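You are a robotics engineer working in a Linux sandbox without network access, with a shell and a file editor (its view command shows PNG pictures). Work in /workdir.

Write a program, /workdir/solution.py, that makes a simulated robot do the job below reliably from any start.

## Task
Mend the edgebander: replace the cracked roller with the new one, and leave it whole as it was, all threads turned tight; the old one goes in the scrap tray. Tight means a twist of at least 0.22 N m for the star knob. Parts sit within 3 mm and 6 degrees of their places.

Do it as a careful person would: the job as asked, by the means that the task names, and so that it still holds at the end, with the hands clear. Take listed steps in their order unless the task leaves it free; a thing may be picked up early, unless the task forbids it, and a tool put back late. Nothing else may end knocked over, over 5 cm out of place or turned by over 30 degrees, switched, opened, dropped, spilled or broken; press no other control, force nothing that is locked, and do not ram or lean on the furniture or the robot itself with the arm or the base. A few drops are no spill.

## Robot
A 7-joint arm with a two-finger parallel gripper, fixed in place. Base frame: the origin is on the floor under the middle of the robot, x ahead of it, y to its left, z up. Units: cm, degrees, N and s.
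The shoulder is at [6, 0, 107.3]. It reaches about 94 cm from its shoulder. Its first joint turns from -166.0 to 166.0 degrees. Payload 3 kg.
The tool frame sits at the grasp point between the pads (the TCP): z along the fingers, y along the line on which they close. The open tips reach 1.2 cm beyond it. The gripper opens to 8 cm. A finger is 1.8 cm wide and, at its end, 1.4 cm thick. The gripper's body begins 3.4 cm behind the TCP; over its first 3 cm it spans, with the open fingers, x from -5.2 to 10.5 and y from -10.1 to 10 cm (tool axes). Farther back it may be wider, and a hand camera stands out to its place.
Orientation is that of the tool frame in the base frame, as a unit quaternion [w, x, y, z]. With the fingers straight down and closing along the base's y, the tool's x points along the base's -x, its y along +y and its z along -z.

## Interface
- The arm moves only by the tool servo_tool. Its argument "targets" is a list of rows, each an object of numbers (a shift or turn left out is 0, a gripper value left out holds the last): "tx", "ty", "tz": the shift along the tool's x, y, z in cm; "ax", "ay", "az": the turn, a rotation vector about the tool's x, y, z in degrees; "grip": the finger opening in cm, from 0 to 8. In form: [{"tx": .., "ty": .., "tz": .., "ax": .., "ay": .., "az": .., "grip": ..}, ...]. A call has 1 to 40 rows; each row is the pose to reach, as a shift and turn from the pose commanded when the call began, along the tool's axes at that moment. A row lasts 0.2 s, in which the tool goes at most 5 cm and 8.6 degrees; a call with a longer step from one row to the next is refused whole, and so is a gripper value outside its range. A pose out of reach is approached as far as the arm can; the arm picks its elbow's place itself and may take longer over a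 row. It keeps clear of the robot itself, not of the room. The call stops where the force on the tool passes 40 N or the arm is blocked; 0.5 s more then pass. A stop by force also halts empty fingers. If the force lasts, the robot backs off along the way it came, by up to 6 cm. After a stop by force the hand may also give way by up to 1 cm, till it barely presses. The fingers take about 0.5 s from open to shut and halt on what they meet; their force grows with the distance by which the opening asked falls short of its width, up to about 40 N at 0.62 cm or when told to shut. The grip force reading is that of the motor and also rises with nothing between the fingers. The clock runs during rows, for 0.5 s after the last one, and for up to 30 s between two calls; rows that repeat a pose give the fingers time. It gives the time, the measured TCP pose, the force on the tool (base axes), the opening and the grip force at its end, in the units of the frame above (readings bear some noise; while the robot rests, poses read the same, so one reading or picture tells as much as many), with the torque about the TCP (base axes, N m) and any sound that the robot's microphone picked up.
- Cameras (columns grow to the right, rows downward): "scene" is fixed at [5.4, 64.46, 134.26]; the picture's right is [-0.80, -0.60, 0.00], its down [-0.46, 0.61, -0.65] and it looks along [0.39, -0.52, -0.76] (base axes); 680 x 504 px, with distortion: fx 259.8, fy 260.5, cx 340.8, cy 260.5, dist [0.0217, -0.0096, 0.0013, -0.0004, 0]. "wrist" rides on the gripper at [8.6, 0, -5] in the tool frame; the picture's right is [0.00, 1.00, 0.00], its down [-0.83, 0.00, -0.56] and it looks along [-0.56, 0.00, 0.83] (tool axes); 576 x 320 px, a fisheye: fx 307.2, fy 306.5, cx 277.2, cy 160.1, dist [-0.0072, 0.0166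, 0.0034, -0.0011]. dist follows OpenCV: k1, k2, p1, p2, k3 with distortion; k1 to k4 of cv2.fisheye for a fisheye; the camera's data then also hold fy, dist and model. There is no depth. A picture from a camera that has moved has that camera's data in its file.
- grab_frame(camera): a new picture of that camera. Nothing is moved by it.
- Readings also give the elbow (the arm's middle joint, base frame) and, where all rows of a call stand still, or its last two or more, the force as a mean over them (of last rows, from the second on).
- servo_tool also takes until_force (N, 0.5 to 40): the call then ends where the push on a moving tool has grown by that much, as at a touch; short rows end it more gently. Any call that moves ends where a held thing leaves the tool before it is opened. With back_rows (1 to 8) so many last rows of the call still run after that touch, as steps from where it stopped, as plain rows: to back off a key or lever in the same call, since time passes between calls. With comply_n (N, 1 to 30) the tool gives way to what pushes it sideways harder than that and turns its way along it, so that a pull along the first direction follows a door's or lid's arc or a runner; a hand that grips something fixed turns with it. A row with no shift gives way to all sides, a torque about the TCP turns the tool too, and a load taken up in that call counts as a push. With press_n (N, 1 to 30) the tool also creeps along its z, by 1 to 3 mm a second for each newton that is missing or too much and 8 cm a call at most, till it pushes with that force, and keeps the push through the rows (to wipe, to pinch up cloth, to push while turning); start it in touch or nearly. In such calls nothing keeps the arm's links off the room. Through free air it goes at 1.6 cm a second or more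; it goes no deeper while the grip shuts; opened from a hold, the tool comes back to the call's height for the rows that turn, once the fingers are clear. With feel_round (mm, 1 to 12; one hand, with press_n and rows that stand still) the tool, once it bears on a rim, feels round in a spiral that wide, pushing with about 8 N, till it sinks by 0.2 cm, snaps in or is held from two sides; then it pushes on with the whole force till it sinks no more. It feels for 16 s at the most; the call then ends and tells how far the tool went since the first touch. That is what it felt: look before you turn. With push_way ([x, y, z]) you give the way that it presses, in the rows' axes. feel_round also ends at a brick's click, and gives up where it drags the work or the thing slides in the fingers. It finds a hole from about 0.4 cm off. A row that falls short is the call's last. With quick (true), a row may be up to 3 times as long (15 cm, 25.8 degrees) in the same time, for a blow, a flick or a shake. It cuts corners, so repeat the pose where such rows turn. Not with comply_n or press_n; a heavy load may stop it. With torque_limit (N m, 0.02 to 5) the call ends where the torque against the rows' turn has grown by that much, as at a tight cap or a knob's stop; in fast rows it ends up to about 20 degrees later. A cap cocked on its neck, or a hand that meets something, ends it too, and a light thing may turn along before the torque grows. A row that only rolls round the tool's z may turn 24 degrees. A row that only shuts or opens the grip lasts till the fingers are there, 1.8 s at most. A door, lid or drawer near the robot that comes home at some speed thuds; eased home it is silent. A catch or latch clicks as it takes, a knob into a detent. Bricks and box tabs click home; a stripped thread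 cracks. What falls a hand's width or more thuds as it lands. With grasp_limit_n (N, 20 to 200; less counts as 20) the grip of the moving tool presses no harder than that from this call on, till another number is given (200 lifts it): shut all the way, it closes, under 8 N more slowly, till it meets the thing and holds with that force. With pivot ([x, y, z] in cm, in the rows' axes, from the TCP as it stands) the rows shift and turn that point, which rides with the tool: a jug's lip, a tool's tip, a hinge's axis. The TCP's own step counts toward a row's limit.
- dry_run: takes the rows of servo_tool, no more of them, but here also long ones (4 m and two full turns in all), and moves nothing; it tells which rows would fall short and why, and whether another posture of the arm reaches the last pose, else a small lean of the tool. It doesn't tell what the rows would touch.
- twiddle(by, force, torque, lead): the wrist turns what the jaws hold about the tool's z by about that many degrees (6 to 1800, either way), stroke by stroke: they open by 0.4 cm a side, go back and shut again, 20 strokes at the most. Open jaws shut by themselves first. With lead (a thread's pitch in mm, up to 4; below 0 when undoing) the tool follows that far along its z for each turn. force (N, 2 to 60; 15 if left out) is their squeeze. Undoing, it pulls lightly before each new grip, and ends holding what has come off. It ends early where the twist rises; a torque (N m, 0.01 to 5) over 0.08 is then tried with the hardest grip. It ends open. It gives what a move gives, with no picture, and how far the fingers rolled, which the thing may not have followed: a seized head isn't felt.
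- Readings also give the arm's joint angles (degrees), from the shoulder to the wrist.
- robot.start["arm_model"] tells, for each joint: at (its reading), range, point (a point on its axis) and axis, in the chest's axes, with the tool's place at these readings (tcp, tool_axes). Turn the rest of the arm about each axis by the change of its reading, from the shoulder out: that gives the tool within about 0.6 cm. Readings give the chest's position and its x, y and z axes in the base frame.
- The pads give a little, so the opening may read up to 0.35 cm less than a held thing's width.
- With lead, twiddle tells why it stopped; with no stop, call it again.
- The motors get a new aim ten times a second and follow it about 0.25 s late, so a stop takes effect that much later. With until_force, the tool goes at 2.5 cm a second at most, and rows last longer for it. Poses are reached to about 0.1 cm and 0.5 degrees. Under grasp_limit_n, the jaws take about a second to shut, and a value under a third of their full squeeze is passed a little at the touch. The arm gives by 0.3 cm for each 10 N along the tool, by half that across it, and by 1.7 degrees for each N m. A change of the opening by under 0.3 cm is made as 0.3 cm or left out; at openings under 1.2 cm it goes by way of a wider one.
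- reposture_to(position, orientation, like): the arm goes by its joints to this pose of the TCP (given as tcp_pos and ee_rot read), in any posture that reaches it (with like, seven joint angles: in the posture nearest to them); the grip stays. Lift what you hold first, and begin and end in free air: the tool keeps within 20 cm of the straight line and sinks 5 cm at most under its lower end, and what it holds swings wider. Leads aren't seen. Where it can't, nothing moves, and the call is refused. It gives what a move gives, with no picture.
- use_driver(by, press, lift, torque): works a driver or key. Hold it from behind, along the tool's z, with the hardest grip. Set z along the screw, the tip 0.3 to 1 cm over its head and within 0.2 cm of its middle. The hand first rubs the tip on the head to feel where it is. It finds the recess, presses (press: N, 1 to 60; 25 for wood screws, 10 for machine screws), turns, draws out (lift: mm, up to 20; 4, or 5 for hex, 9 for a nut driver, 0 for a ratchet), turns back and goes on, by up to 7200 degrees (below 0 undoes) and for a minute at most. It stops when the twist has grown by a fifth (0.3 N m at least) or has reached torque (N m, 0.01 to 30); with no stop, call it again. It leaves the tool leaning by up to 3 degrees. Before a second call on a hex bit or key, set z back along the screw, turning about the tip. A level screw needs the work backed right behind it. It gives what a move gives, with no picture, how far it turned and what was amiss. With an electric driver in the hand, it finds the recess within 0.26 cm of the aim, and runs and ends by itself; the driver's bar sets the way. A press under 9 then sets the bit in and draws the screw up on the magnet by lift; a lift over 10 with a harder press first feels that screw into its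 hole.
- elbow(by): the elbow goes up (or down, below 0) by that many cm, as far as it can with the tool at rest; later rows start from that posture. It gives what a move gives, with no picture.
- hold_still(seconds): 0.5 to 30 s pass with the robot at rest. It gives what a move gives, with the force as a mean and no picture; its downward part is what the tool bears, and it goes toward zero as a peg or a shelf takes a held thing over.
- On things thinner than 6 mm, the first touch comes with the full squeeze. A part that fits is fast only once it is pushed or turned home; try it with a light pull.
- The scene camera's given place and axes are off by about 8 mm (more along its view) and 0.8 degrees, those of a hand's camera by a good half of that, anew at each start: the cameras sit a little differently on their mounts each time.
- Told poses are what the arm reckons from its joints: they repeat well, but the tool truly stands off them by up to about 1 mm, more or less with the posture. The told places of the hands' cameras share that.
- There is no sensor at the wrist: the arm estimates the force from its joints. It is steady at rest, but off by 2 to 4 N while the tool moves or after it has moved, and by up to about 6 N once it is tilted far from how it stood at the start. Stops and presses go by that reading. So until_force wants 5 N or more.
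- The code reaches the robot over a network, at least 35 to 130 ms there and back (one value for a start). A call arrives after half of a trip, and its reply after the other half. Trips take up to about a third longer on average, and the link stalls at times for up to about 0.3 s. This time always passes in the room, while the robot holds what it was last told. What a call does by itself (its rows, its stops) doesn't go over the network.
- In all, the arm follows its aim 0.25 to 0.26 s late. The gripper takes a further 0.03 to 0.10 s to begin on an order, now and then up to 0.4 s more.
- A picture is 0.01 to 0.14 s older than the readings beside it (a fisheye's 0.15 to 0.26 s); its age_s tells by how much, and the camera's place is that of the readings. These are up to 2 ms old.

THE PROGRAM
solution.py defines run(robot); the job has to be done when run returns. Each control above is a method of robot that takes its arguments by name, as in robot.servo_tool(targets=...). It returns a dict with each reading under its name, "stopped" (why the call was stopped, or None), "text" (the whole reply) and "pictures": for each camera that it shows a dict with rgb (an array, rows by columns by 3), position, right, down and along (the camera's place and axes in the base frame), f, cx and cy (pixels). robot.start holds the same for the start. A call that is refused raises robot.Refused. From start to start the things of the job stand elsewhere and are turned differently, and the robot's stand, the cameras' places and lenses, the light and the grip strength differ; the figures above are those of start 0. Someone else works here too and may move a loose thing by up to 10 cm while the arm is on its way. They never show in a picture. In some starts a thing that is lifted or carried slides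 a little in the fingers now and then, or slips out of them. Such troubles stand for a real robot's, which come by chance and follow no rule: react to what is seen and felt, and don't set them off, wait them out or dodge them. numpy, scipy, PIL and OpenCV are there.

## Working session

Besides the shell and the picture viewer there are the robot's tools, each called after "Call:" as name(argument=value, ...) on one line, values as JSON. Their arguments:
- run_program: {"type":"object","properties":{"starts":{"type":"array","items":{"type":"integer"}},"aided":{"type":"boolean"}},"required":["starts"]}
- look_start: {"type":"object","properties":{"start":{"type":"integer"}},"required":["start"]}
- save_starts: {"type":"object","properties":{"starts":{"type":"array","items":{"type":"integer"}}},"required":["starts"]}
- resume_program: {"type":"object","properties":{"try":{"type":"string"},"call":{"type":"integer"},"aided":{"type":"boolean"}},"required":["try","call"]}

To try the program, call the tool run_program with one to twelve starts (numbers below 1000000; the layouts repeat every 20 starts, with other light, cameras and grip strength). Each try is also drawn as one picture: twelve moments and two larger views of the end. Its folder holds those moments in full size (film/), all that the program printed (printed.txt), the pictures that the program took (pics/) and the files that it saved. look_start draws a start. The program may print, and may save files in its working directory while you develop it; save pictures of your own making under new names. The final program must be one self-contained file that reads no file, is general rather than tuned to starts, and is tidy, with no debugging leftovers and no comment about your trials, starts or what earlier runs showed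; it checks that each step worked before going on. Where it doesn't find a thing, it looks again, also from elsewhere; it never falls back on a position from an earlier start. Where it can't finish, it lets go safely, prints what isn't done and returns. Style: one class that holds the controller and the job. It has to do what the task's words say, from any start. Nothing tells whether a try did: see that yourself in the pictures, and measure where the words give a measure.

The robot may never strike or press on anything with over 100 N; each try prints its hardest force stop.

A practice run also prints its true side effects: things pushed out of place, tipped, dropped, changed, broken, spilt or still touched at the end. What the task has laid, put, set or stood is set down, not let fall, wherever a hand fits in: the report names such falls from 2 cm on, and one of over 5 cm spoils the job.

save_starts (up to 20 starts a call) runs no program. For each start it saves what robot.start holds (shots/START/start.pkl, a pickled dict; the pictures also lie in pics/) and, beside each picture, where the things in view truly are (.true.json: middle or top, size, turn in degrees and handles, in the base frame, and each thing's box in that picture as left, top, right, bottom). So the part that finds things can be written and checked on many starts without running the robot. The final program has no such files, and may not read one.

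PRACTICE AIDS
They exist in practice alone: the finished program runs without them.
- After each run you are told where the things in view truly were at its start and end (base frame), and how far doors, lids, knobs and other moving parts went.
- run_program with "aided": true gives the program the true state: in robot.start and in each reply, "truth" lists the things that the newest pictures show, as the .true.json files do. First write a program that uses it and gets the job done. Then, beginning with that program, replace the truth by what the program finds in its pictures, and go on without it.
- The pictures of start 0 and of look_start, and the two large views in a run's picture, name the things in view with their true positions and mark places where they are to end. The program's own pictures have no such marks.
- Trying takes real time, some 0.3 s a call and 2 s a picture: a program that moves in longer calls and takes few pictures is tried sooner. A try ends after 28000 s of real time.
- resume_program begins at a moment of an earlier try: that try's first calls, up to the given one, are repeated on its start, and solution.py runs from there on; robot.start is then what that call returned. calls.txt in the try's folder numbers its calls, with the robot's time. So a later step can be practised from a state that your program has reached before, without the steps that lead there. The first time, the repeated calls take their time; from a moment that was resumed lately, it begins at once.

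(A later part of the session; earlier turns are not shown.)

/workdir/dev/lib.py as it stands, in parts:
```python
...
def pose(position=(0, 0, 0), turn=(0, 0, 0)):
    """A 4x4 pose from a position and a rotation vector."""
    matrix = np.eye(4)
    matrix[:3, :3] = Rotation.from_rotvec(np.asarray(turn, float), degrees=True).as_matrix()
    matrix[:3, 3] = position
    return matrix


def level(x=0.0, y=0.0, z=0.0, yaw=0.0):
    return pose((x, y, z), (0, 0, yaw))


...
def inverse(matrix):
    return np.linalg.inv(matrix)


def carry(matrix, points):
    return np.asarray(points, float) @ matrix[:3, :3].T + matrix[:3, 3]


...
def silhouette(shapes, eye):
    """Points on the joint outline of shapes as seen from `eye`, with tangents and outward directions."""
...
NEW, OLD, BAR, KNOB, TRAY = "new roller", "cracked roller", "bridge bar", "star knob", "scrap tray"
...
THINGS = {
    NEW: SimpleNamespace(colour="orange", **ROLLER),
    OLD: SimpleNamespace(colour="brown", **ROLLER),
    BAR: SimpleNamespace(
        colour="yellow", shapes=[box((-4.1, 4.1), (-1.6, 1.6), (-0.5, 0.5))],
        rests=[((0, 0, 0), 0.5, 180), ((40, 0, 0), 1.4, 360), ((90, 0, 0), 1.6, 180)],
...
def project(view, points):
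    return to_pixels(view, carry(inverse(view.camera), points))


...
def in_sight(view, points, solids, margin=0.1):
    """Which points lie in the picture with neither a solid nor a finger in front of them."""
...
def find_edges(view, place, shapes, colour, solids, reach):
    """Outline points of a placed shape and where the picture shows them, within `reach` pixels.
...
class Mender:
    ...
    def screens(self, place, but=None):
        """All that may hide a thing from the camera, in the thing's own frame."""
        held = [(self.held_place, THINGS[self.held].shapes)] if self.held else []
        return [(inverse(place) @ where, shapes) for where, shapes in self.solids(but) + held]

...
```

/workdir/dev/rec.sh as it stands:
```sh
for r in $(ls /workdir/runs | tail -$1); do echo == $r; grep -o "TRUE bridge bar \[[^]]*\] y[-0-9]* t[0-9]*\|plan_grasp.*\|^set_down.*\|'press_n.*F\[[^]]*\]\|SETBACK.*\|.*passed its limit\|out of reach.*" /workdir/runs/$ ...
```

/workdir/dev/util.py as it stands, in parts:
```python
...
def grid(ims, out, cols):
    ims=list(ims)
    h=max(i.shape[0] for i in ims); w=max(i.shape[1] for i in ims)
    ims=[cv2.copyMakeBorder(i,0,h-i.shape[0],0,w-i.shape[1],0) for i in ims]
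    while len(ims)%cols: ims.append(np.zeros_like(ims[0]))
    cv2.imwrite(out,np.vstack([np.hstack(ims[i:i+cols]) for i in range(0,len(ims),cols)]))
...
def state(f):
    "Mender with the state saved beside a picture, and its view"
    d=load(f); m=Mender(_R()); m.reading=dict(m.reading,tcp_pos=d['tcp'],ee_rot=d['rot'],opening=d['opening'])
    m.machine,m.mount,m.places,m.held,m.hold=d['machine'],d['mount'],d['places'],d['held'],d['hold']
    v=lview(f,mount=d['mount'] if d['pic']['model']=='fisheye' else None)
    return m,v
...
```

```bash
cd /workdir && cat src/c_vision.py
```

```text
# ---------------------------------------------------------------- pictures

def ramp(values, zero, one):
    return np.clip((values - zero) / (one - zero), 0, 1)


def make_view(picture, hand=None):
    """A picture with its camera's pose and maps of how well each pixel fits each colour."""
    rgb = cv2.GaussianBlur(picture["rgb"].astype(np.float32), (0, 0), 0.6)
    logs = np.log(rgb + 2)
    warm, gold = logs[..., 0] - logs[..., 1], logs[..., 1] - logs[..., 2]
    pale = (np.abs(warm - 0.15) < 0.22) & (np.abs(gold - 0.12) < 0.2) & (rgb.min(axis=2) > 35) & (rgb.max(axis=2) < 250)
    if pale.sum() < 100:
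        pale = np.ones_like(pale)
    warm, gold = warm - np.median(warm[pale]), gold - np.median(gold[pale])
    light = rgb[..., 1] / np.median(rgb[..., 1][pale])
    grey = ramp(np.hypot(warm, gold), 0.3, 0.17)
    colours = {
        "yellow": ramp(gold - 1.5 * np.maximum(warm, 0.15), 0.15, 0.45) * ramp(warm, -0.1, 0.05),
        "orange": ramp(warm, 0.33, 0.47) * ramp(gold, 0.35, 0.6),
        "red": ramp(warm, 0.35, 0.6) * ramp(gold - 0.3 * warm, 0.25, 0.1),
        "brown": (ramp(warm + gold, 0.15, 0.35) * ramp(warm - gold, 0.35, 0.15)
                  * ramp(warm, 0.55, 0.45) * ramp(gold, 1.1, 0.9)),
        "black": ramp(np.hypot(warm, gold), 0.45, 0.3) * ramp(light, 0.85, 0.25),
        "grey": grey * ramp(light, 0.45, 0.65),
    }
    camera = np.eye(4)
    camera[:3, :3] = Rotation.from_matrix(np.column_stack([picture[k] for k in ("right", "down", "along")])).as_matrix()
    camera[:3, 3] = picture["position"]
    return SimpleNamespace(rgb=rgb, light=light, colours=colours, camera=camera, hand=hand or [],
                           fisheye=picture["model"] == "fisheye", dist=np.asarray(picture["dist"], float),
                           focal=np.array([picture["f"], picture["fy"]]),
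                           centre=np.array([picture["cx"], picture["cy"]]))


def to_pixels(view, points):
    """Pixels of points given in the camera's frame; points behind it land far outside."""
    k = view.dist
    flat = points[..., :2] / np.maximum(points[..., 2:], 1e-3)
    r = np.linalg.norm(flat, axis=-1, keepdims=True) + 1e-9
    if view.fisheye:
        angle = np.arctan(r)
        flat = flat / r * angle * np.polyval([*k[3::-1], 1], angle ** 2)
    else:
        x, y, r2 = flat[..., :1], flat[..., 1:], np.minimum(r * r, 3.5)
        flat = flat * np.polyval([k[4], k[1], k[0], 1], r2) + np.concatenate(
            [2 * k[2] * x * y + k[3] * (r2 + 2 * x * x), k[2] * (r2 + 2 * y * y) + 2 * k[3] * x * y], axis=-1)
    return flat * view.focal + view.centre


def project(view, points):
    return to_pixels(view, carry(inverse(view.camera), points))


def on_plane(view, pixels, z):
    """Where the rays through these pixels meet the level plane at height z."""
    matrix = np.array([[view.focal[0], 0, view.centre[0]], [0, view.focal[1], view.centre[1]], [0, 0, 1]])
    undistort = cv2.fisheye.undistortPoints if view.fisheye else cv2.undistortPoints
    flat = undistort(np.asarray(pixels, float).reshape(-1, 1, 2), matrix, view.dist).reshape(-1, 2)
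    rays = np.column_stack([flat, np.ones(len(flat))]) @ view.camera[:3, :3].T
    return view.camera[:3, 3] + rays * (z - view.camera[2, 3]) / np.minimum(rays[:, 2:], -1e-3)


def in_picture(view, pixels, margin=0.0):
    size = np.array(view.light.shape[::-1])
    return np.all((pixels >= margin) & (pixels <= size - 1 - margin), axis=-1)


def sample(image, pixels):
    """Bilinear samples of an image at an array of pixels."""
    limit = np.array(image.shape[1::-1]) - 1.001
    pixels = np.clip(pixels, 0, limit)
    x, y = pixels[..., 0].astype(int), pixels[..., 1].astype(int)
    a, b = pixels[..., 0] - x, pixels[..., 1] - y
    if image.ndim == 3:
        a, b = a[..., None], b[..., None]
    return ((image[y, x] * (1 - a) + image[y, x + 1] * a) * (1 - b)
            + (image[y + 1, x] * (1 - a) + image[y + 1, x + 1] * a) * b)


def in_sight(view, points, solids, margin=0.1):
    """Which points lie in the picture with neither a solid nor a finger in front of them."""
    offsets = view.camera[:3, 3] - points
    steps = np.arange(0.5, 14, 0.3)[:, None]
    clear = distance_to(solids, points[:, None] + unit(offsets)[:, None] * steps).min(axis=1, initial=9) > margin
    if view.hand:
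        near = view.camera[:3, 3] - unit(offsets)[:, None] * np.arange(6, 14, 0.3)[:, None]
        clear &= distance_to(view.hand, near).min(axis=1, initial=9) > 0.15
    return clear & in_picture(view, project(view, points), 4)


def find_edges(view, place, shapes, colour, solids, reach):
    """Outline points of a placed shape and where the picture shows them, within `reach` pixels.

    Returns points in the shape's frame, edge pixels, edge normals and how many were sought.
    """
    local, tangents, outward = silhouette(shapes, carry(inverse(place), view.camera[:3, 3]))
    keep = in_sight(view, carry(place, local), solids)
    local, tangents, outward = local[keep], tangents[keep], outward[keep]
    pixels, along, out = (project(view, carry(place, local + step)) for step in (0, 0.01 * tangents, 0.01 * outward))
    normals = unit(along - pixels)[:, ::-1] * (1, -1)
    normals *= np.sign(np.sum(normals * (out - pixels), axis=1, keepdims=True))
    offsets = np.arange(-reach, reach + 0.01, 0.5)

    def profile(image, shift):
        return sample(image, pixels[:, None] + normals[:, None] * (offsets + shift)[:, None])

    if colour == "bright":
        strength = np.maximum(profile(view.rgb, -1) - profile(view.rgb, 1), 0).mean(axis=2)
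        brighter = profile(view.light, -4) > 1.08 * profile(view.light, 3)
        score = strength * profile(view.colours["grey"], -2.5) * brighter
    elif colour == "black":
        strength = np.maximum(profile(view.rgb, 1) - profile(view.rgb, -1), 0).max(axis=2)
        ratio = profile(view.rgb, -2.5).sum(axis=2) / (profile(view.rgb, 2.5).sum(axis=2) + 1)
        score = 4 * np.sqrt(strength) * ramp(ratio, 0.9, 0.55) * ramp(profile(view.colours[colour], -2.5), 0.1, 0.6)
    else:
        strength = np.linalg.norm(profile(view.rgb, -1) - profile(view.rgb, 1), axis=2)
        change = profile(view.colours[colour], -2.5) - profile(view.colours[colour], 2.5)
        score = np.sqrt(strength) * np.maximum(change - 0.3, 0) * 4
    peaks = (strength[:, 1:-1] >= strength[:, :-2]) & (strength[:, 1:-1] > strength[:, 2:])
    score = score[:, 1:-1] * peaks * (1 - 0.5 * (offsets[1:-1] / reach) ** 2)
    best, rows = score.argmax(axis=1), np.arange(len(local))
    before, peak, after = (strength[rows, best + shift] for shift in range(3))
    found = offsets[best + 1] + 0.25 * (after - before) / np.maximum(2 * peak - before - after, 1e-6)
    edges = pixels + normals * found[:, None]
    good = (score[rows, best] > 2.5) & in_picture(view, edges, 2)
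    return local[good], edges[good], normals[good], len(local)


def softened(misfits, scale):
    """Misfits whose squares sum to the Cauchy loss, so that stray edges weigh little."""
    return np.sign(misfits) * scale * np.sqrt(np.log1p((misfits / scale) ** 2))


def fit_outlines(views, place, outlines, freedom, reaches, axes=None, mount_freedom=np.zeros(6)):
    """Move a thing, and if allowed the camera on its mount, till its outlines match the views.

    `outlines` lists (pose in the thing, shape, colour, solids in the thing's frame that may
    hide it). `freedom` gives the expected error of its shift and turn along `axes`.
    Returns the pose, the mount's correction and the share of the outline that matches.
    """
    spread = np.concatenate([freedom, mount_freedom])
    free = np.flatnonzero(spread)
    pivot = pose(place[:3, 3])
    if axes is not None:
        pivot[:3, :3] = axes[:3, :3]
    rest = inverse(pivot) @ place

    def unpack(values):
        full = np.zeros(12)
        full[free] = values * spread[free]
        return pivot @ pose(full[:3], full[3:6]) @ rest, pose(full[6:9], full[9:])

    def misfits(values):
        moved, mount = unpack(values)
        return np.concatenate([
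            np.sum((to_pixels(view, carry(inverse(view.camera @ mount) @ moved, points)) - edges) * normals, axis=1)
            for view, points, edges, normals in matches])

    values, match = np.zeros(len(free)), 0.0
    for reach in reaches:
        moved, mount = unpack(values)
        matches, sought = [], 0
        for view in views:
            corrected = SimpleNamespace(**{**vars(view), "camera": view.camera @ mount})
            for offset, shapes, colour, solids in outlines:
                solids = [(moved @ where, parts) for where, parts in solids]
                points, edges, normals, count = find_edges(corrected, moved @ offset, shapes, colour, solids, reach)
                matches.append((view, carry(offset, points), edges, normals))
                sought += count
        found = sum(len(points) for _, points, _, _ in matches)
        if found < 12:
            return moved, mount, 0.0
        scale, prior = max(0.4, reach / 6), 0.5 * np.sqrt(max(found / 30, 1))
        values = least_squares(lambda v: np.concatenate([softened(misfits(v), scale), prior * v]),
                               values, max_nfev=30).x
        match = np.sum(np.abs(misfits(values)) < 1.5) / max(sought, 50)
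    return (*unpack(values), match)


def cover(view, solids):
    """The pixels that the solids cover."""
    mask = np.zeros(view.light.shape, np.uint8)
    for place, shapes in solids:
        for shape in shapes:
            pixels = np.clip(project(view, carry(place, rim_points([shape]))), -2000, 2000)
            cv2.fillConvexPoly(mask, cv2.convexHull(np.round(pixels * 4).astype(np.int32)), 1, shift=2)
    return mask > 0


def blobs(mask, least):
    """The connected patches of a mask as (patch, middle), largest first."""
    count, labels, stats, middles = cv2.connectedComponentsWithStats(mask.astype(np.uint8))
    order = sorted(range(1, count), key=lambda i: -stats[i, cv2.CC_STAT_AREA])
    return [(labels == i, middles[i]) for i in order[:25] if stats[i, cv2.CC_STAT_AREA] >= least]


def spot_machine(view, plate_z):
    """The machine's rough pose, from the colours of bar, knob, coil and plate, and a score up to 1."""
    ring = np.array([(np.cos(a), np.sin(a), 0) for a in np.arange(8) * np.pi / 4])
    marks = [("yellow", [(x, y, 5.7) for x in (3.2, 4, 6) for y in (-1, 1)]),
             ("black", ring + (0, 0, 7.6)),
             ("brown", ring * 3 + (5.5, 12.3, 2.9))]
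    inside = np.array([(-7, y, 0) for y in range(-10, 17, 4)] + [(x, -10, 0) for x in (-4, 3, 6.5)], float)
    outside = np.array([(-11, y, BENCH_Z) for y in range(-10, 17, 4)] + [(x, -15, BENCH_Z) for x in (-4, 3, 6.5)])
    best = (0.0, None)
    for _, middle in blobs(view.colours["yellow"] > 0.5, 5):
        seed = on_plane(view, middle, plate_z + 5.5)[0]
        if np.linalg.norm(seed[:2]) > 110:
            continue
        places = np.array([level(seed[0], seed[1], plate_z, yaw) @ level(-back, side)
                           for yaw in range(0, 360, 3) for back in (2.5, 3.3, 4.1, 4.9) for side in (-0.7, 0, 0.7)])

        def look_up(image, points):
            turned = np.einsum("nij,mj->nmi", places[:, :3, :3], np.array(points, float))
            pixels = project(view, turned + places[:, None, :3, 3])
            return sample(image, pixels), in_picture(view, pixels)

        shares = [np.where(seen, value, 0.3).mean(axis=1)
                  for value, seen in (look_up(view.colours[colour], points) for colour, points in marks)]
        (plate, seen), (bench, also_seen) = look_up(view.light, inside), look_up(view.light, outside)
        contrast = ramp(plate / (bench + 0.01), 1.0, 1.2) * look_up(view.colours["grey"], inside)[0]
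        shares.append(np.where(seen & also_seen, contrast, 0.3).mean(axis=1))
        scores = np.prod(shares, axis=0) ** 0.25
        if scores.max() > best[0]:
            best = (float(scores.max()), places[scores.argmax()])
    return best


def guesses(view, thing, supports, hidden):
    """Poses at which a thing would cover a patch of its colour, as (overlap, pose), best first.

    `supports` lists (height, test of a point) for the surfaces that it may lie on.
    """
    found = []
    for threshold in (0.3, 0.55, 0.8) if thing.colour == "black" else (0.5,):
        mask = ((view.colours[thing.colour] > threshold) & ~hidden).astype(np.uint8)
        for cleaning in (cv2.MORPH_CLOSE, cv2.MORPH_OPEN):
            mask = cv2.morphologyEx(mask, cleaning, np.ones((3, 3)))
        for patch, middle in blobs(mask, 30):
            contours = cv2.findContours(patch.astype(np.uint8), cv2.RETR_EXTERNAL, cv2.CHAIN_APPROX_SIMPLE)[0]
            patch = cv2.fillConvexPoly(np.zeros_like(mask), cv2.convexHull(max(contours, key=len)), 1) > 0
            middle = np.argwhere(patch).mean(axis=0)[::-1]
            for floor, bears in supports:
                for turn, height, period in thing.rests:
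                    centre = on_plane(view, middle, floor + height)[0]
                    if not bears(centre):
                        continue
                    tried = []
                    for yaw in np.arange(0, max(period, 1), 20 if period > 180 else 10):
                        place = level(*centre, yaw) @ pose(turn=turn)
                        covered = cover(view, [(place, thing.shapes)]) & ~hidden
                        if not 0.4 < patch.sum() / (covered.sum() + 1) < 1.8:
                            break
                        shift = centre - on_plane(view, np.argwhere(covered).mean(axis=0)[::-1], floor + height)[0]
                        place = pose(shift) @ place
                        covered = cover(view, [(place, thing.shapes)]) & ~hidden
                        tried.append((np.sum(covered & patch) / np.sum(covered | patch), place))
                    if tried:
                        found.append(max(tried, key=lambda guess: guess[0]))
    return sorted(found, key=lambda guess: -guess[0])
```

Call:
resume_program(try="048_start181", call=267, aided=true)

```text
start 181: the program ran to its end; ended at 842 s after 129 calls; force stops 0; side effects: eb knob on the floor; picture: runs/049_start181/film.png
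truly, at the start (base frame, cm): roller middle [12.5, 42.8, 76.1], turned -105.0 degrees; bridge bar middle [36.8, 35.4, 81.6], turned -45.0 degrees; star knob middle [35.1, 33.7, 83.2], turned -45.0 degrees; cracked roller middle [35.1, 33.7, 78.9], turned -45.0 degrees; scrap top [7.1, 62.2, 74.4], turned -45.0 degrees; screw foot middle [50.8, 19.9, 75.6], turned -45.0 degrees; screw foot middle [56.8, 26.0, 75.6], turned -45.0 degrees; screw foot middle [44.8, 13.9, 75.6], turned -45.0 degrees; leg socket middle [56.7, 14.0, 75.7], turned -47.0 degrees; screw foot middle [62.8, 32.0, 75.6], turned -45.0 degrees; leg socket middle [62.7, 20.0, 75.7], turned -43.0 degrees; leg socket middle [50.7, 8.0, 75.7], turned -51.0 degrees; leg socket middle [68.7, 26.0, 75.7], turned -39.0 degrees
truly, at the end (base frame, cm): roller middle [12.5, 42.8, 76.1], turned -105.0 degrees; bridge bar middle [33.5, 26.6, 76.9], turned 155.0 degrees; cracked roller middle [7.0, 62.3, 76.5], turned -41.0 degrees; scrap top [7.1, 62.2, 74.4], turned -45.0 degrees; screw foot middle [44.8, 13.9, 75.6], turned -45.0 degrees; screw foot middle [50.8, 19.9, 75.6], turned -45.0 degrees; screw foot middle [56.8, 26.0, 75.6], turned -45.0 degrees; leg socket middle [50.7, 8.0, 75.7], turned -51.0 degrees; leg socket middle [56.7, 14.0, 75.7], turned -47.0 degrees; screw foot middle [62.8, 32.0, 75.6], turned -45.0 degrees; leg socket middle [62.7, 20.0, 75.7], turned -43.0 degrees; leg socket middle [68.7, 26.0, 75.7], turned -39.0 degrees
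Setback in the step 'x': the bridge bar lay too close to something.
Setback in the step 'x': the hand did not get through (stopped in row 12: the force on the tool changed by as much as was asked; the commanded pose now lies on the row's line, as far along as the tool got).
Setback in the step 'let go': the hand did not get through (stopped in row 5: the force on the tool changed by as much as was asked; the commanded pose now lies on the row's line, as far along as the tool got).
RECOVERED bridge bar 3
```

Call:
resume_program(try="048_start186", call=407, aided=true)

```text
start 186: the program ran to its end; ended at 1088 s after 134 calls; force stops 1, the hardest at 45 N; side effects: eb knob on the floor; picture: runs/050_start186/film.png
truly, at the start (base frame, cm): roller middle [23.1, 58.7, 76.1], turned -168.0 degrees; bridge bar middle [43.9, 42.5, 81.6], turned -45.0 degrees; star knob middle [42.1, 40.7, 83.2], turned -45.0 degrees; cracked roller middle [42.1, 40.7, 78.9], turned -45.0 degrees; scrap top [14.1, 69.3, 74.4], turned -45.0 degrees; screw foot middle [51.8, 21.0, 75.6], turned -45.0 degrees; screw foot middle [57.8, 27.0, 75.6], turned -45.0 degrees; screw foot middle [63.9, 33.0, 75.6], turned -45.0 degrees; leg socket middle [57.8, 15.1, 75.7], turned -51.0 degrees; leg socket middle [63.8, 21.1, 75.7], turned -47.0 degrees; screw foot middle [69.9, 39.0, 75.6], turned -45.0 degrees; leg socket middle [69.8, 27.1, 75.7], turned -43.0 degrees
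truly, at the end (base frame, cm): roller middle [23.1, 58.7, 76.1], turned -168.0 degrees; bridge bar middle [41.5, 44.6, 76.9], turned -35.0 degrees; star knob middle [-9.1, 25.7, 1.5], turned -142.0 degrees; cracked roller middle [14.1, 69.4, 76.5], turned 2.0 degrees; scrap top [14.1, 69.3, 74.4], turned -45.0 degrees; screw foot middle [57.8, 27.0, 75.6], turned -45.0 degrees; screw foot middle [63.9, 33.0, 75.6], turned -45.0 degrees; screw foot middle [51.8, 21.0, 75.6], turned -45.0 degrees; screw foot middle [69.9, 39.0, 75.6], turned -45.0 degrees; edgebander leaflet middle [36.8, 76.4, 87.3], turned -50.0 degrees; leg socket middle [63.8, 21.1, 75.7], turned -47.0 degrees; leg socket middle [69.8, 27.1, 75.7], turned -43.0 degrees; leg socket middle [57.8, 15.1, 75.7], turned -51.0 degrees; leg socket middle [75.8, 33.1, 75.7], turned -39.0 degrees; scrap tray middle [14.1, 69.3, 75.4], turned -45.0 degrees
Setback in the step 'x': the bridge bar lay too close to something.
Setback in the step 'x': the fingers have no room at the bridge bar.
Setback in the step 'x': the fingers have no room at the bridge bar.
Setback in the step 'x': the fingers have no room at the bridge bar.
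Setback in the step 'x': the fingers have no room at the bridge bar.
Setback in the step 'x': the fingers have no room at the bridge bar.
Setback in the step 'x': the fingers have no room at the bridge bar.
Setback in the step 'x': the fingers have no room at the bridge bar.
```

Call:
resume_program(try="048_start180", call=338, aided=true)

```text
start 180: the program ran to its end; ended at 1105 s after 220 calls; force stops 0; side effects: eb knob on the floor; picture: runs/051_start180/film.png
truly, at the start (base frame, cm): roller middle [14.8, 56.3, 76.1], turned -36.0 degrees; bridge bar middle [40.4, 46.0, 81.6], turned -45.0 degrees; star knob middle [38.6, 44.3, 83.2], turned -45.0 degrees; cracked roller middle [38.6, 44.3, 78.9], turned -45.0 degrees; scrap top [21.0, 65.1, 74.4], turned 125.0 degrees; screw foot middle [48.3, 24.5, 75.6], turned -45.0 degrees; screw foot middle [54.3, 30.5, 75.6], turned -45.0 degrees; leg socket middle [54.2, 18.6, 75.7], turned -51.0 degrees
truly, at the end (base frame, cm): roller middle [14.8, 56.3, 76.1], turned -36.0 degrees; bridge bar middle [35.4, 46.8, 78.0], turned 58.0 degrees; star knob middle [-26.2, 60.1, 1.1], turned -26.0 degrees; cracked roller middle [38.6, 44.3, 78.9], turned -45.0 degrees; scrap top [21.0, 65.1, 74.4], turned 125.0 degrees; scrap tray middle [21.0, 65.1, 75.4], turned 125.0 degrees; screw foot middle [48.3, 24.5, 75.6], turned -45.0 degrees
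Setback in the step 'x': the bridge bar is no longer where it was.
Setback in the step 'x': the fingers missed the bridge bar.
Setback in the step 'x': the bridge bar is nowhere to be seen.
Setback in the step 'x': the bridge bar is nowhere to be seen.
Setback in the step 'x': the bridge bar is nowhere to be seen.
Setback in the step 'x': the bridge bar is nowhere to be seen.
Setback in the step 'x': the bridge bar is nowhere to be seen.
Setback in the step 'x': the bridge bar is nowhere to be seen.
```

```bash
cd /workdir && bash dev/rec.sh 3 30; ls runs/051_start180 runs/051_start180/pics | head -30
```

```text
== 049_start181
TRUE bridge bar [ 0.64 -3.74  1.37] y174 t138
plan_grasp [(0.01 0.05 3.98 y0.0 t0.0) 6.20]
TRUE bridge bar [ 0.78 -3.46  0.47] y171 t180
set_down [(0.27 40.06 0.03 y-0.1 t0.1)]
drag (7.02 -4.22 2.39 y-90.2 t15.1) o0.00 F[-1.4, -3.2, 6.3]
SETBACK in pick : the bridge bar lay too close to something
TRUE bridge bar [ 4.03 -3.59  0.47] y172 t180
plan_grasp [(8.06 -4.12 1.50 y-8.5 t15.0) 5.20]
plan_grasp [(8.04 -4.13 1.48 y-8.5 t15.0) 5.20]
set_down [(-6.20 12.00 0.50 y-19.8 t0.5)]
SETBACK in set_down : the hand did not get through (stopped in row 12: the force on the tool changed by as much as was asked; the 
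set_down [(-6.20 12.00 0.50 y-19.8 t0.5)]
SETBACK in set_down : the hand did not get through (stopped in row 5: the force on the tool changed by as much as was asked; the c
TRUE bridge bar [-7.6  11.93  0.47] y153 t180
plan_grasp [(-7.67 11.96 1.40 y-27.4 t0.0) 5.20]
plan_grasp [(-7.66 12.04 1.37 y-28.0 t0.0) 5.20]
set_down [(-6.20 -4.00 0.50 y19.6 t0.0)]
TRUE bridge bar [-6.08 -3.97  0.47] y-160 t180
== 050_start186
TRUE bridge bar [1.83 3.7  1.47] y4 t44
plan_grasp [(0.01 -0.00 3.95 y-45.0 t0.0) 6.20]
set_down [(0.45 40.04 0.03 y44.9 t0.2)]
      #53 servo t938 {drag (3.25 3.84 2.36 y-2.6 t2.5) o0.00 F[0.8, -1.3, 0.2] Tz0.09 q7 24 STOP stopped in row 9: the force on th
SETBACK in pick : the bridge bar lay too close to something
TRUE bridge bar [2.25 3.13 0.47] y10 t0
SETBACK in draw_clear : the fingers have no room at the bridge bar
SETBACK in draw_clear : the fingers have no room at the bridge bar
SETBACK in draw_clear : the fingers have no room at the bridge bar
SETBACK in draw_clear : the fingers have no room at the bridge bar
SETBACK in draw_clear : the fingers have no room at the bridge bar
SETBACK in draw_clear : the fingers have no room at the bridge bar
SETBACK in draw_clear : the fingers have no room at the bridge bar
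== 051_start180
TRUE bridge bar [-0.63  3.95  1.63] y9 t51
plan_grasp [(-4.63 3.29 1.63 y8.9 t30.0) 5.20]
plan_grasp [(-4.62 3.30 1.60 y8.8 t30.0) 5.20]
SETBACK in pick : the bridge bar is no longer where it was
plan_grasp [(-4.60 3.28 1.47 y-171.3 t15.0) 5.20]
plan_grasp [(-4.62 3.28 1.45 y-171.3 t15.0) 5.20]
SETBACK in pick : the fingers missed the bridge bar
TRUE bridge bar [-0.49  4.09  1.63] y103 t90
SETBACK in find : the bridge bar is nowhere to be seen
SETBACK in find : the bridge bar is nowhere to be seen
SETBACK in find : the bridge bar is nowhere to be seen
SETBACK in find : the bridge bar is nowhere to be seen
SETBACK in find : the bridge bar is nowhere to be seen
SETBACK in find : the bridge bar is nowhere to be seen
runs/051_start180:
calls.txt
film
film.png
log.txt
p001.pkl
p002.pkl
p003.pkl
p004.pkl
p005.pkl
p006.pkl
p007.pkl
p008.pkl
p009.pkl
p010.pkl
p011.pkl
p012.pkl
p013.pkl
p014.pkl
p015.pkl
p016.pkl
p017.pkl
p018.pkl
p019.pkl
p020.pkl
p021.pkl
p022.pkl
p023.pkl
p024.pkl
p025.pkl
```

View /workdir/runs/051_start180/film.png

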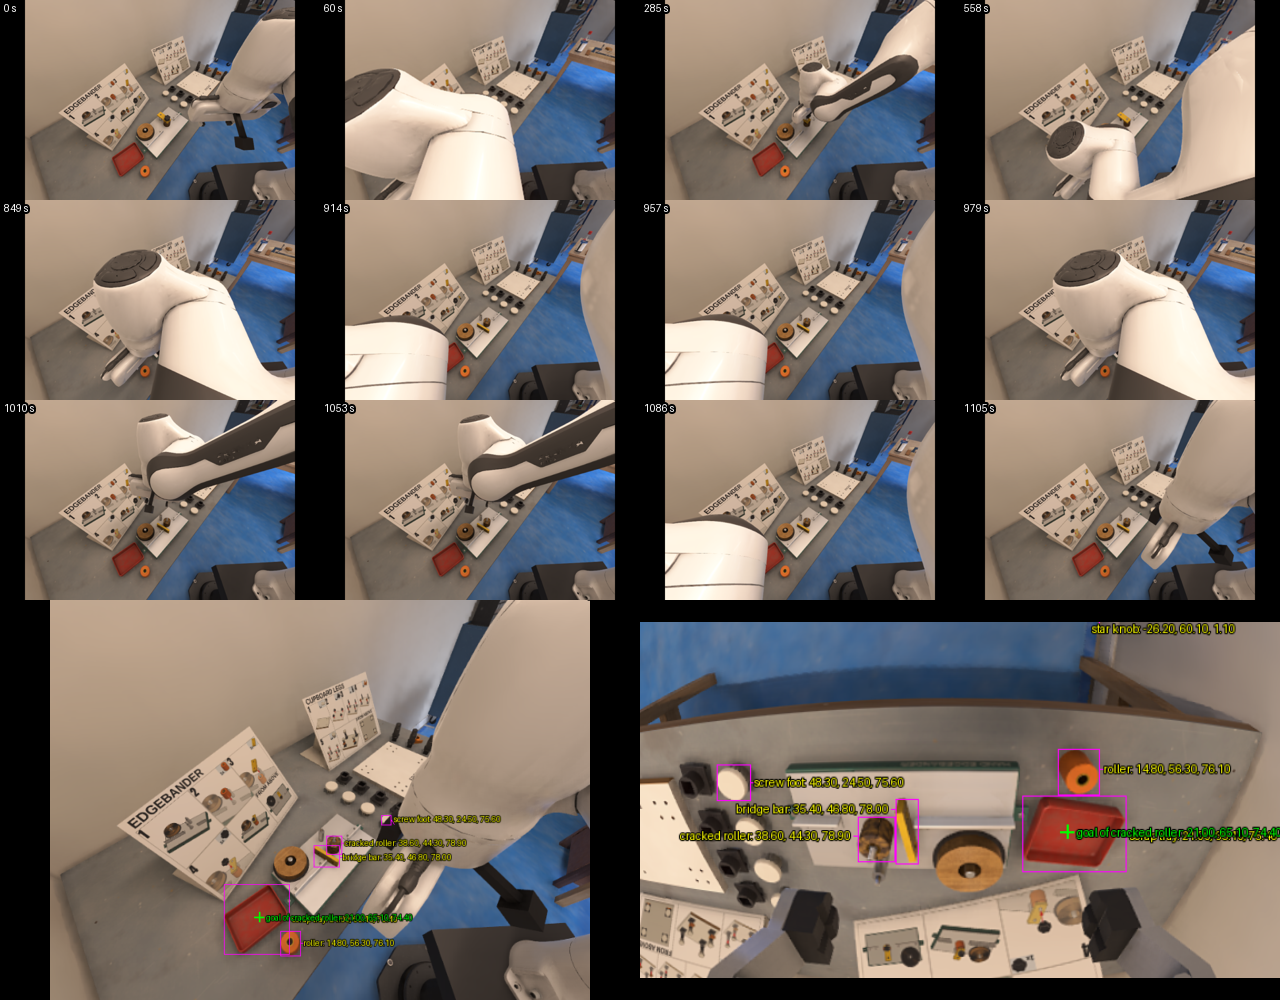

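```bash
cd /workdir && cat dev/replay.py dev/util.py dev/trace.py; grep -n "fingers missed" -A60 runs/051_start180/log.txt | cut -c1-170 | head -90
```

```text
"views from a clean run's pics/"
from util import *
import json
from util import _R
def pic_of(run, name):
    j=json.load(open(f'/workdir/runs/{run}/pics/{name}.json')); j['rgb']=cv2.imread(f'/workdir/runs/{run}/pics/{name}.png')[:,:,::-1].copy(); return j
def wrist_views(run):
    return sorted(f.split('/')[-1][:-4] for f in glob.glob(f'/workdir/runs/{run}/pics/*_wrist.png'))
def rebuild(run, knob, yaw):
    "Mender with machine and mount refitted from the survey's pictures"
    m=Mender(_R()); names=wrist_views(run)
    p0=pic_of(run,names[0]); cam0=make_view(p0).camera
    j=json.load(open(f'/workdir/runs/{run}/pics/{names[0]}.json'))
    told=np.eye(4); told[:3,:3]=Rotation.from_matrix(np.array([[0,1,0],[-.83,0,-.56],[-.56,0,.83]]).T).as_matrix(); told[:3,3]=(8.6,0,-5)
    def view(n, opening=8):
        p=pic_of(run,n); v=make_view(p); v.raw=p['rgb']
        if v.fisheye:
            v.tool=v.camera@inverse(told); v.hand=[(v.tool,fingers(opening))]; v.camera=v.camera@m.mount
            q=Rotation.from_matrix(v.tool[:3,:3]).as_quat(); m.reading=dict(m.reading,tcp_pos=v.tool[:3,3],ee_rot=np.roll(q,1),opening=opening)
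        return v
    m.set_machine(level(knob[0],knob[1],76.43,yaw))
    vs=[view(n) for n in names[2:8]]
    place,m.mount,match=fit_outlines(vs,m.machine,m.machine_outlines(BAR,KNOB),[1,1,0,0,0,3],(20,14,8,4,3,2.5),mount_freedom=[.4,.4,.6,.6,.6,.6])
    m.set_machine(place); print('machine',place[:3,3].round(2),round(match,2),m.mount[:3,3].round(2))
    return m,view
import pickle, glob, sys, importlib
sys.path.insert(0,'/workdir/dev')
from lib import *
def load(f): return pickle.load(open(f,'rb'))
def tool_of(d):
    q=d['rot']; T=np.eye(4); T[:3,:3]=Rotation.from_quat([q[1],q[2],q[3],q[0]]).as_matrix(); T[:3,3]=d['tcp']; return T
def lview(f, opening=None, mount=None):
    d=load(f); T=tool_of(d)
    v=make_view(d['pic'], [(T, fingers(opening or d.get('opening',8)))] if d['pic']['model']=='fisheye' else None); v.raw=d['pic']['rgb']; v.tool=T; v.truth=d.get('truth')
    if mount is not None: v.camera=v.camera@mount
    return v
def draw(v, items, s=2, edges=None):
    im=cv2.resize(v.raw[:,:,::-1],None,fx=s,fy=s,interpolation=cv2.INTER_CUBIC)
    for place,shapes,col in items:
        for sh in ([shapes] if len(shapes)<4 else [[x] for x in shapes]):
            P=silhouette(sh,carry(inverse(place),v.camera[:3,3]))[0]
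            for p in project(v,carry(place,P)):
                if np.abs(p).max()<2000: cv2.circle(im,tuple(((p+.5)*s*4-2).astype(int)),3,col,-1,cv2.LINE_AA,2)
    return im
def grid(ims, out, cols):
    ims=list(ims)
    h=max(i.shape[0] for i in ims); w=max(i.shape[1] for i in ims)
    ims=[cv2.copyMakeBorder(i,0,h-i.shape[0],0,w-i.shape[1],0) for i in ims]
    while len(ims)%cols: ims.append(np.zeros_like(ims[0]))
    cv2.imwrite(out,np.vstack([np.hstack(ims[i:i+cols]) for i in range(0,len(ims),cols)]))
class _R:
    Refused=RuntimeError
    def dry_run(s, **k): return {'text': 'every row is in reach'}
    def __init__(s): s.start=load('/workdir/shots/0/start.pkl')
def state(f):
    "Mender with the state saved beside a picture, and its view"
    d=load(f); m=Mender(_R()); m.reading=dict(m.reading,tcp_pos=d['tcp'],ee_rot=d['rot'],opening=d['opening'])
    m.machine,m.mount,m.places,m.held,m.hold=d['machine'],d['mount'],d['places'],d['held'],d['hold']
    v=lview(f,mount=d['mount'] if d['pic']['model']=='fisheye' else None)
    return m,v
def pl(m,P):
    P=inverse(m.machine)@P
    return '(%.2f %.2f %.2f y%.1f t%.1f)' % (*P[:3, 3], yaw_of(P), tilt_of(P))


# ================= development only: logging =================
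import pickle as _pk, functools as _ft, time as _time
_LOG = open('log.txt', 'w')
_M = [None]
_TN = {'roller': NEW, 'cracked roller': OLD, 'bridge bar': BAR, 'star knob': KNOB}
def _log(*a):
    print(*a, file=_LOG, flush=True)
def _pl(P):
    m = _M[0]
    if m is not None and m.machine is not None: P = inverse(m.machine) @ P
    return '(%.2f %.2f %.2f y%.1f t%.1f)' % (*P[:3, 3], yaw_of(P), tilt_of(P))
def _fmt(x):
    if isinstance(x, np.ndarray) and x.shape == (4, 4): return _pl(x)
    if isinstance(x, SimpleNamespace): return 'view'
    if isinstance(x, (float, np.floating)): return '%.2f' % x
    if isinstance(x, (list, tuple)): return '[' + ' '.join(map(_fmt, x[:6])) + ']'
    return str(x)
def _hp(H):
    return '(%.2f %.2f %.2f | %.1f %.1f %.1f)' % (*H[:3, 3], *turn_of(H @ DOWN))
class _Proxy:
    def __init__(s, robot):
        s._r = robot; s.start = robot.start; s.Refused = robot.Refused; s.n = 0; s.truth = {}; s.calls = 0
    def __getattr__(s, name):
        f = getattr(s._r, name)
        def g(**k):
            s.calls += 1
            try: o = f(**k)
            except s.Refused as e:
                _log('      REFUSED', name, e); raise
            m = _M[0]
            if name == 'dry_run':
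                s.calls += 0
                if 'every row' not in o['text']: _log('      dry', o['text'][:120])
            elif name == 'grab_frame':
                s.n += 1; pic = o['pictures'][k['camera']]
                _pk.dump(dict(pic=pic, tcp=m.reading['tcp_pos'], rot=m.reading['ee_rot'], opening=m.reading['opening'], truth=o.get('truth'),
                              machine=m.machine, mount=m.mount, places=dict(m.places), held=m.held, hold=m.hold), open('p%03d.pkl' % s.n, 'wb'))
                out = ''
                for t in o.get('truth') or []:
                    if t['name'] in _TN:
                        key = (t['centre'], t['yaw'], t['tilt'])
                        if s.truth.get(t['name']) != key:
                            s.truth[t['name']] = key
                            c = np.array(t['centre'], float)
                            if m.held == _TN[t['name']]:
                                out += ' TRUE-HELD %s %s t%s' % (t['name'], carry(inverse(m.tool), c).round(2), t['tilt'])
                            elif m.machine is not None:
                                out += ' TRUE %s %s y%.0f t%s' % (t['name'], carry(inverse(m.machine), c).round(2), wrap(t['yaw'] + 90 - yaw_of(m.machine)), t['tilt'])
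                            else: out += ' TRUE %s %s' % (t['name'], key)
                _log('      #%d pic %d %s%s' % (s.calls, s.n, k['camera'], out))
            else:
                q = o['ee_rot']; T = pose(o['tcp_pos'], Rotation.from_quat(np.roll(q, -1)).as_rotvec(degrees=True))
                opts = {a: b for a, b in k.items() if a != 'targets'}
                extra = [l for l in o['text'].split('chest axes')[-1].split('\n')[1:] if l.strip() and not l.startswith(('stopped', 'joints allow', 'truth', 'stops so far'))]
                _log('      #%d %s t%.0f %s %s o%.2f F%s Tz%.2f q7 %.0f %s %s' % (s.calls, name[:5], o['time_s'], opts or '', _pl(T @ DOWN), o['opening'], o['ft_force'], o['ft_torque'][2], o['joint angles'][-1],
                     'STOP ' + o['stopped'][:110] if o['stopped'] else '', ' | '.join(extra)[:400]))
            return o
        return g
def _trace(name, post=None):
    f = getattr(Mender, name)
    @_ft.wraps(f)
    def g(self, *a, **k):
        _M[0] = self
        if post is None: _log('%s %s' % (name, _fmt(a)))
        try: r = f(self, *a, **k)
        except Setback as e:
            if not getattr(e, 'seen', 0): _log('SETBACK in', name, ':', e); e.seen = 1
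            raise
        if post: 
            line = post(self, a, r)
            if line: _log('   %s %s' % (name, line))
        return r
    setattr(Mender, name, g)
for _n in 'mend survey take_off scrap_old_roller fit fasten_knob find inspect draw_clear pick park set_down thread_onto_spindle let_go'.split():
    if hasattr(Mender, _n): _trace(_n)
_trace('set_machine', lambda s, a, r: '%s %.2f mount %s %s' % (s.machine[:3, 3].round(2), yaw_of(s.machine), s.mount[:3, 3].round(2), turn_of(s.mount).round(2)))
_trace('measure', lambda s, a, r: '%s %.2f %s' % (a[0], r[0], _pl(r[1])) if r[0] > 0.3 or len(a[1]) == 1 else None)
_trace('recognise', lambda s, a, r: '%s %s' % (a[0], _pl(s.places[a[0]]) if r else 'NO'))
_trace('measure_hold', lambda s, a, r: '%s' % (_hp(s.hold),))
_trace('plan_grasp', lambda s, a, r: None if a[1] is not s.places.get(a[0]) else 'none' if r[1] is None else '%s' % _fmt([a[1] @ r[1] @ DOWN, r[2]]))
_fo = fit_outlines
def fit_outlines(views, place, outlines, *a, **k):
    r = _fo(views, place, outlines, *a, **k)
    if outlines[0][2] == 'bright': _log('   machine fit %.2f %s' % (r[2], _pl(r[0])))
    return r
def run(robot):
    t = _time.process_time()
    m = Mender(_Proxy(robot)); _M[0] = m
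    m.mend()
    _log('cpu %.0f s' % (_time.process_time() - t))
85:SETBACK in pick : the fingers missed the bridge bar
86-let_go []
87-      #46 servo t823 {'until_force': 15} (-4.61 3.39 11.04 y-171.4 t15.1) o5.20 F[0.8, 1.2, -0.3] Tz-0.20 q7 -149  
88-take_off [bridge bar]
89-find [bridge bar]
90-      #47 servo t824  (-4.62 3.40 11.03 y-171.2 t15.1) o8.00 F[0.9, 1.1, -0.2] Tz-0.20 q7 -149  
91-      #48 servo t826  (-3.78 3.52 10.97 y150.9 t12.3) o8.00 F[1.3, 1.6, -0.7] Tz-0.11 q7 -108  
92-      #49 servo t829  (-2.96 3.61 11.06 y113.4 t8.8) o8.00 F[1.2, 0.2, -1.8] Tz-0.03 q7 -78  
93-      #50 servo t831  (-2.19 3.78 11.08 y75.1 t6.2) o8.00 F[2.1, 0.5, -0.1] Tz-0.15 q7 -48  
94-      #51 servo t833  (-1.42 3.82 11.03 y37.9 t3.3) o8.00 F[1.3, -0.1, -0.9] Tz-0.10 q7 -18  
95-      #52 servo t836  (-0.56 4.05 11.02 y0.2 t0.3) o8.00 F[1.7, 0.5, -0.8] Tz0.05 q7 16  
96-      #53 pic 13 wrist TRUE bridge bar [-0.49  4.09  1.63] y103 t90
97-   measure bridge bar 0.33 (-0.57 4.64 1.53 y7.8 t52.4)
98-inspect [bridge bar (-0.58 4.00 1.52 y8.8 t52.4)]
99-      #54 servo t837  (-0.64 -0.03 11.06 y-0.3 t0.1) o8.00 F[1.0, 1.5, 0.0] Tz-0.05 q7 12  
100-      #55 pic 14 wrist
101-      #56 servo t839  (-0.49 8.05 11.04 y-0.2 t0.2) o8.00 F[1.0, 0.8, -0.7] Tz-0.10 q7 22  
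102-      #57 pic 15 wrist
103-   measure bridge bar 0.53 (-0.48 4.03 1.59 y8.1 t90.0)
104-   measure bridge bar 0.52 (-0.48 4.03 1.59 y8.1 t90.0)
105-   measure bridge bar 0.53 (-0.48 4.01 1.59 y8.0 t89.2)
106-   measure bridge bar 0.53 (-0.48 4.01 1.59 y8.0 t89.2)
107-   measure bridge bar 0.48 (-0.43 3.88 1.67 y-172.4 t95.6)
108-   measure bridge bar 0.36 (0.40 3.94 -0.46 y8.0 t6.0)
109-   recognise bridge bar NO
110-      #58 servo t847  (-0.55 7.96 23.99 y-0.3 t0.2) o8.00 F[1.4, 0.4, -0.9] Tz-0.27 q7 19  
111-      #59 servo t849  (-10.09 21.92 24.08 y0.2 t0.2) o8.00 F[2.0, 0.1, -1.1] Tz-0.01 q7 35  
112-      #60 pic 16 wrist
113-      #61 pic 17 scene
114-inspect [bridge bar (0.44 2.84 0.50 y5.3 t0.0)]
115-      #62 servo t852  (0.51 -1.14 23.93 y0.3 t0.1) o8.00 F[1.4, 0.3, 0.0] Tz-0.19 q7 8  
116-      #63 servo t855  (0.48 -1.05 10.98 y-0.3 t0.2) o8.00 F[1.4, 0.3, -0.1] Tz0.03 q7 10  
117-      #64 pic 18 wrist
118-      #65 servo t857  (0.37 6.87 10.98 y0.2 t0.1) o8.00 F[1.1, 0.6, 0.0] Tz-0.10 q7 18  
119-      #66 pic 19 wrist
120-   measure bridge bar 0.48 (-0.50 4.04 1.55 y8.0 t90.0)
121-   measure bridge bar 0.48 (-0.50 4.04 1.55 y8.0 t90.0)
122-   measure bridge bar 0.48 (-0.53 4.20 1.55 y8.0 t96.4)
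123-   measure bridge bar 0.47 (-0.53 4.20 1.55 y8.0 t96.4)
124-   measure bridge bar 0.44 (-0.52 4.20 1.54 y-172.1 t83.5)
125-   recognise bridge bar NO
126-      #67 servo t864  (0.33 6.86 24.00 y0.2 t0.1) o8.00 F[0.9, 1.0, -0.6] Tz-0.24 q7 16  
127-      #68 servo t866  (-10.01 -4.02 24.02 y0.2 t0.2) o8.00 F[1.6, 0.8, -1.0] Tz-0.13 q7 4  
128-      #69 pic 20 wrist
129-      #70 pic 21 scene
130-      #71 servo t871  (-5.77 37.98 23.88 y-0.2 t0.2) o8.00 F[0.7, 0.7, -0.3] Tz-0.07 q7 50  
131-      #72 pic 22 wrist
132-      #73 pic 23 scene
133-      #74 servo t875  (1.95 12.03 24.02 y60.0 t0.1) o8.00 F[1.4, 1.3, -1.1] Tz-0.11 q7 -36  
134-      #75 pic 24 wrist
135-      #76 pic 25 scene
136-      #77 servo t881  (1.97 5.98 24.04 y-59.9 t0.2) o8.00 F[1.4, 1.0, -0.5] Tz-0.13 q7 76  
137-      #78 pic 26 wrist
138-      #79 pic 27 scene
139-      #80 servo t883  (1.98 5.99 25.97 y-59.9 t0.2) o8.00 F[1.3, 1.1, -0.8] Tz-0.29 q7 76  
140-      #81 servo t886  (-20.01 10.08 26.02 y-0.3 t0.0) o8.00 F[0.9, 0.9, -1.1] Tz-0.13 q7 24  
141-      #82 pic 28 wrist
142-      #83 pic 29 scene
143-SETBACK in find : the bridge bar is nowhere to be seen
144-let_go []
145-      #84 servo t888 {'until_force': 15} (-20.04 10.06 28.07 y-0.3 t0.0) o8.00 F[0.8, 0.7, -0.7] Tz-0.19 q7 24  
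```

```bash
cd /workdir/dev && cat > t10.py <<'E'
from util import *
ims=[]
for n in (14,15,18,19):
    m,v=state(f'/workdir/runs/051_start180/p{n:03d}.pkl')
    P=m.machine@level(-0.48,4.03,1.59,8.1)@pose(turn=(90,0,0))
    im=cv2.resize(v.raw[:,:,::-1],None,fx=2,fy=2,interpolation=cv2.INTER_CUBIC)
    sol=[(P@w,s) for w,s in m.screens(P,BAR)]
    loc,e,nn,c=find_edges(v,P,THINGS[BAR].shapes,'yellow',sol,3)
    print(n,len(loc),c)
    pts=silhouette(THINGS[BAR].shapes,carry(inverse(P),v.camera[:3,3]))[0]
    k=in_sight(v,carry(P,pts),sol)
    for p in project(v,carry(P,pts[k])): cv2.circle(im,tuple((p*2).astype(int)),1,(255,0,0),-1)
    for p in e: cv2.circle(im,tuple((p*2).astype(int)),1,(0,0,255),-1)
    c=(project(v,P[:3,3])*2).astype(int)
    y=np.clip(c[1]-200,0,240); x=np.clip(c[0]-200,0,752)
    ims.append(im[y:y+400,x:x+400])
grid(ims,'/workdir/dev/t10.png',4)
E
python3 t10.py
```

```text
14 92 162
15 81 156
18 77 162
19 76 162
```

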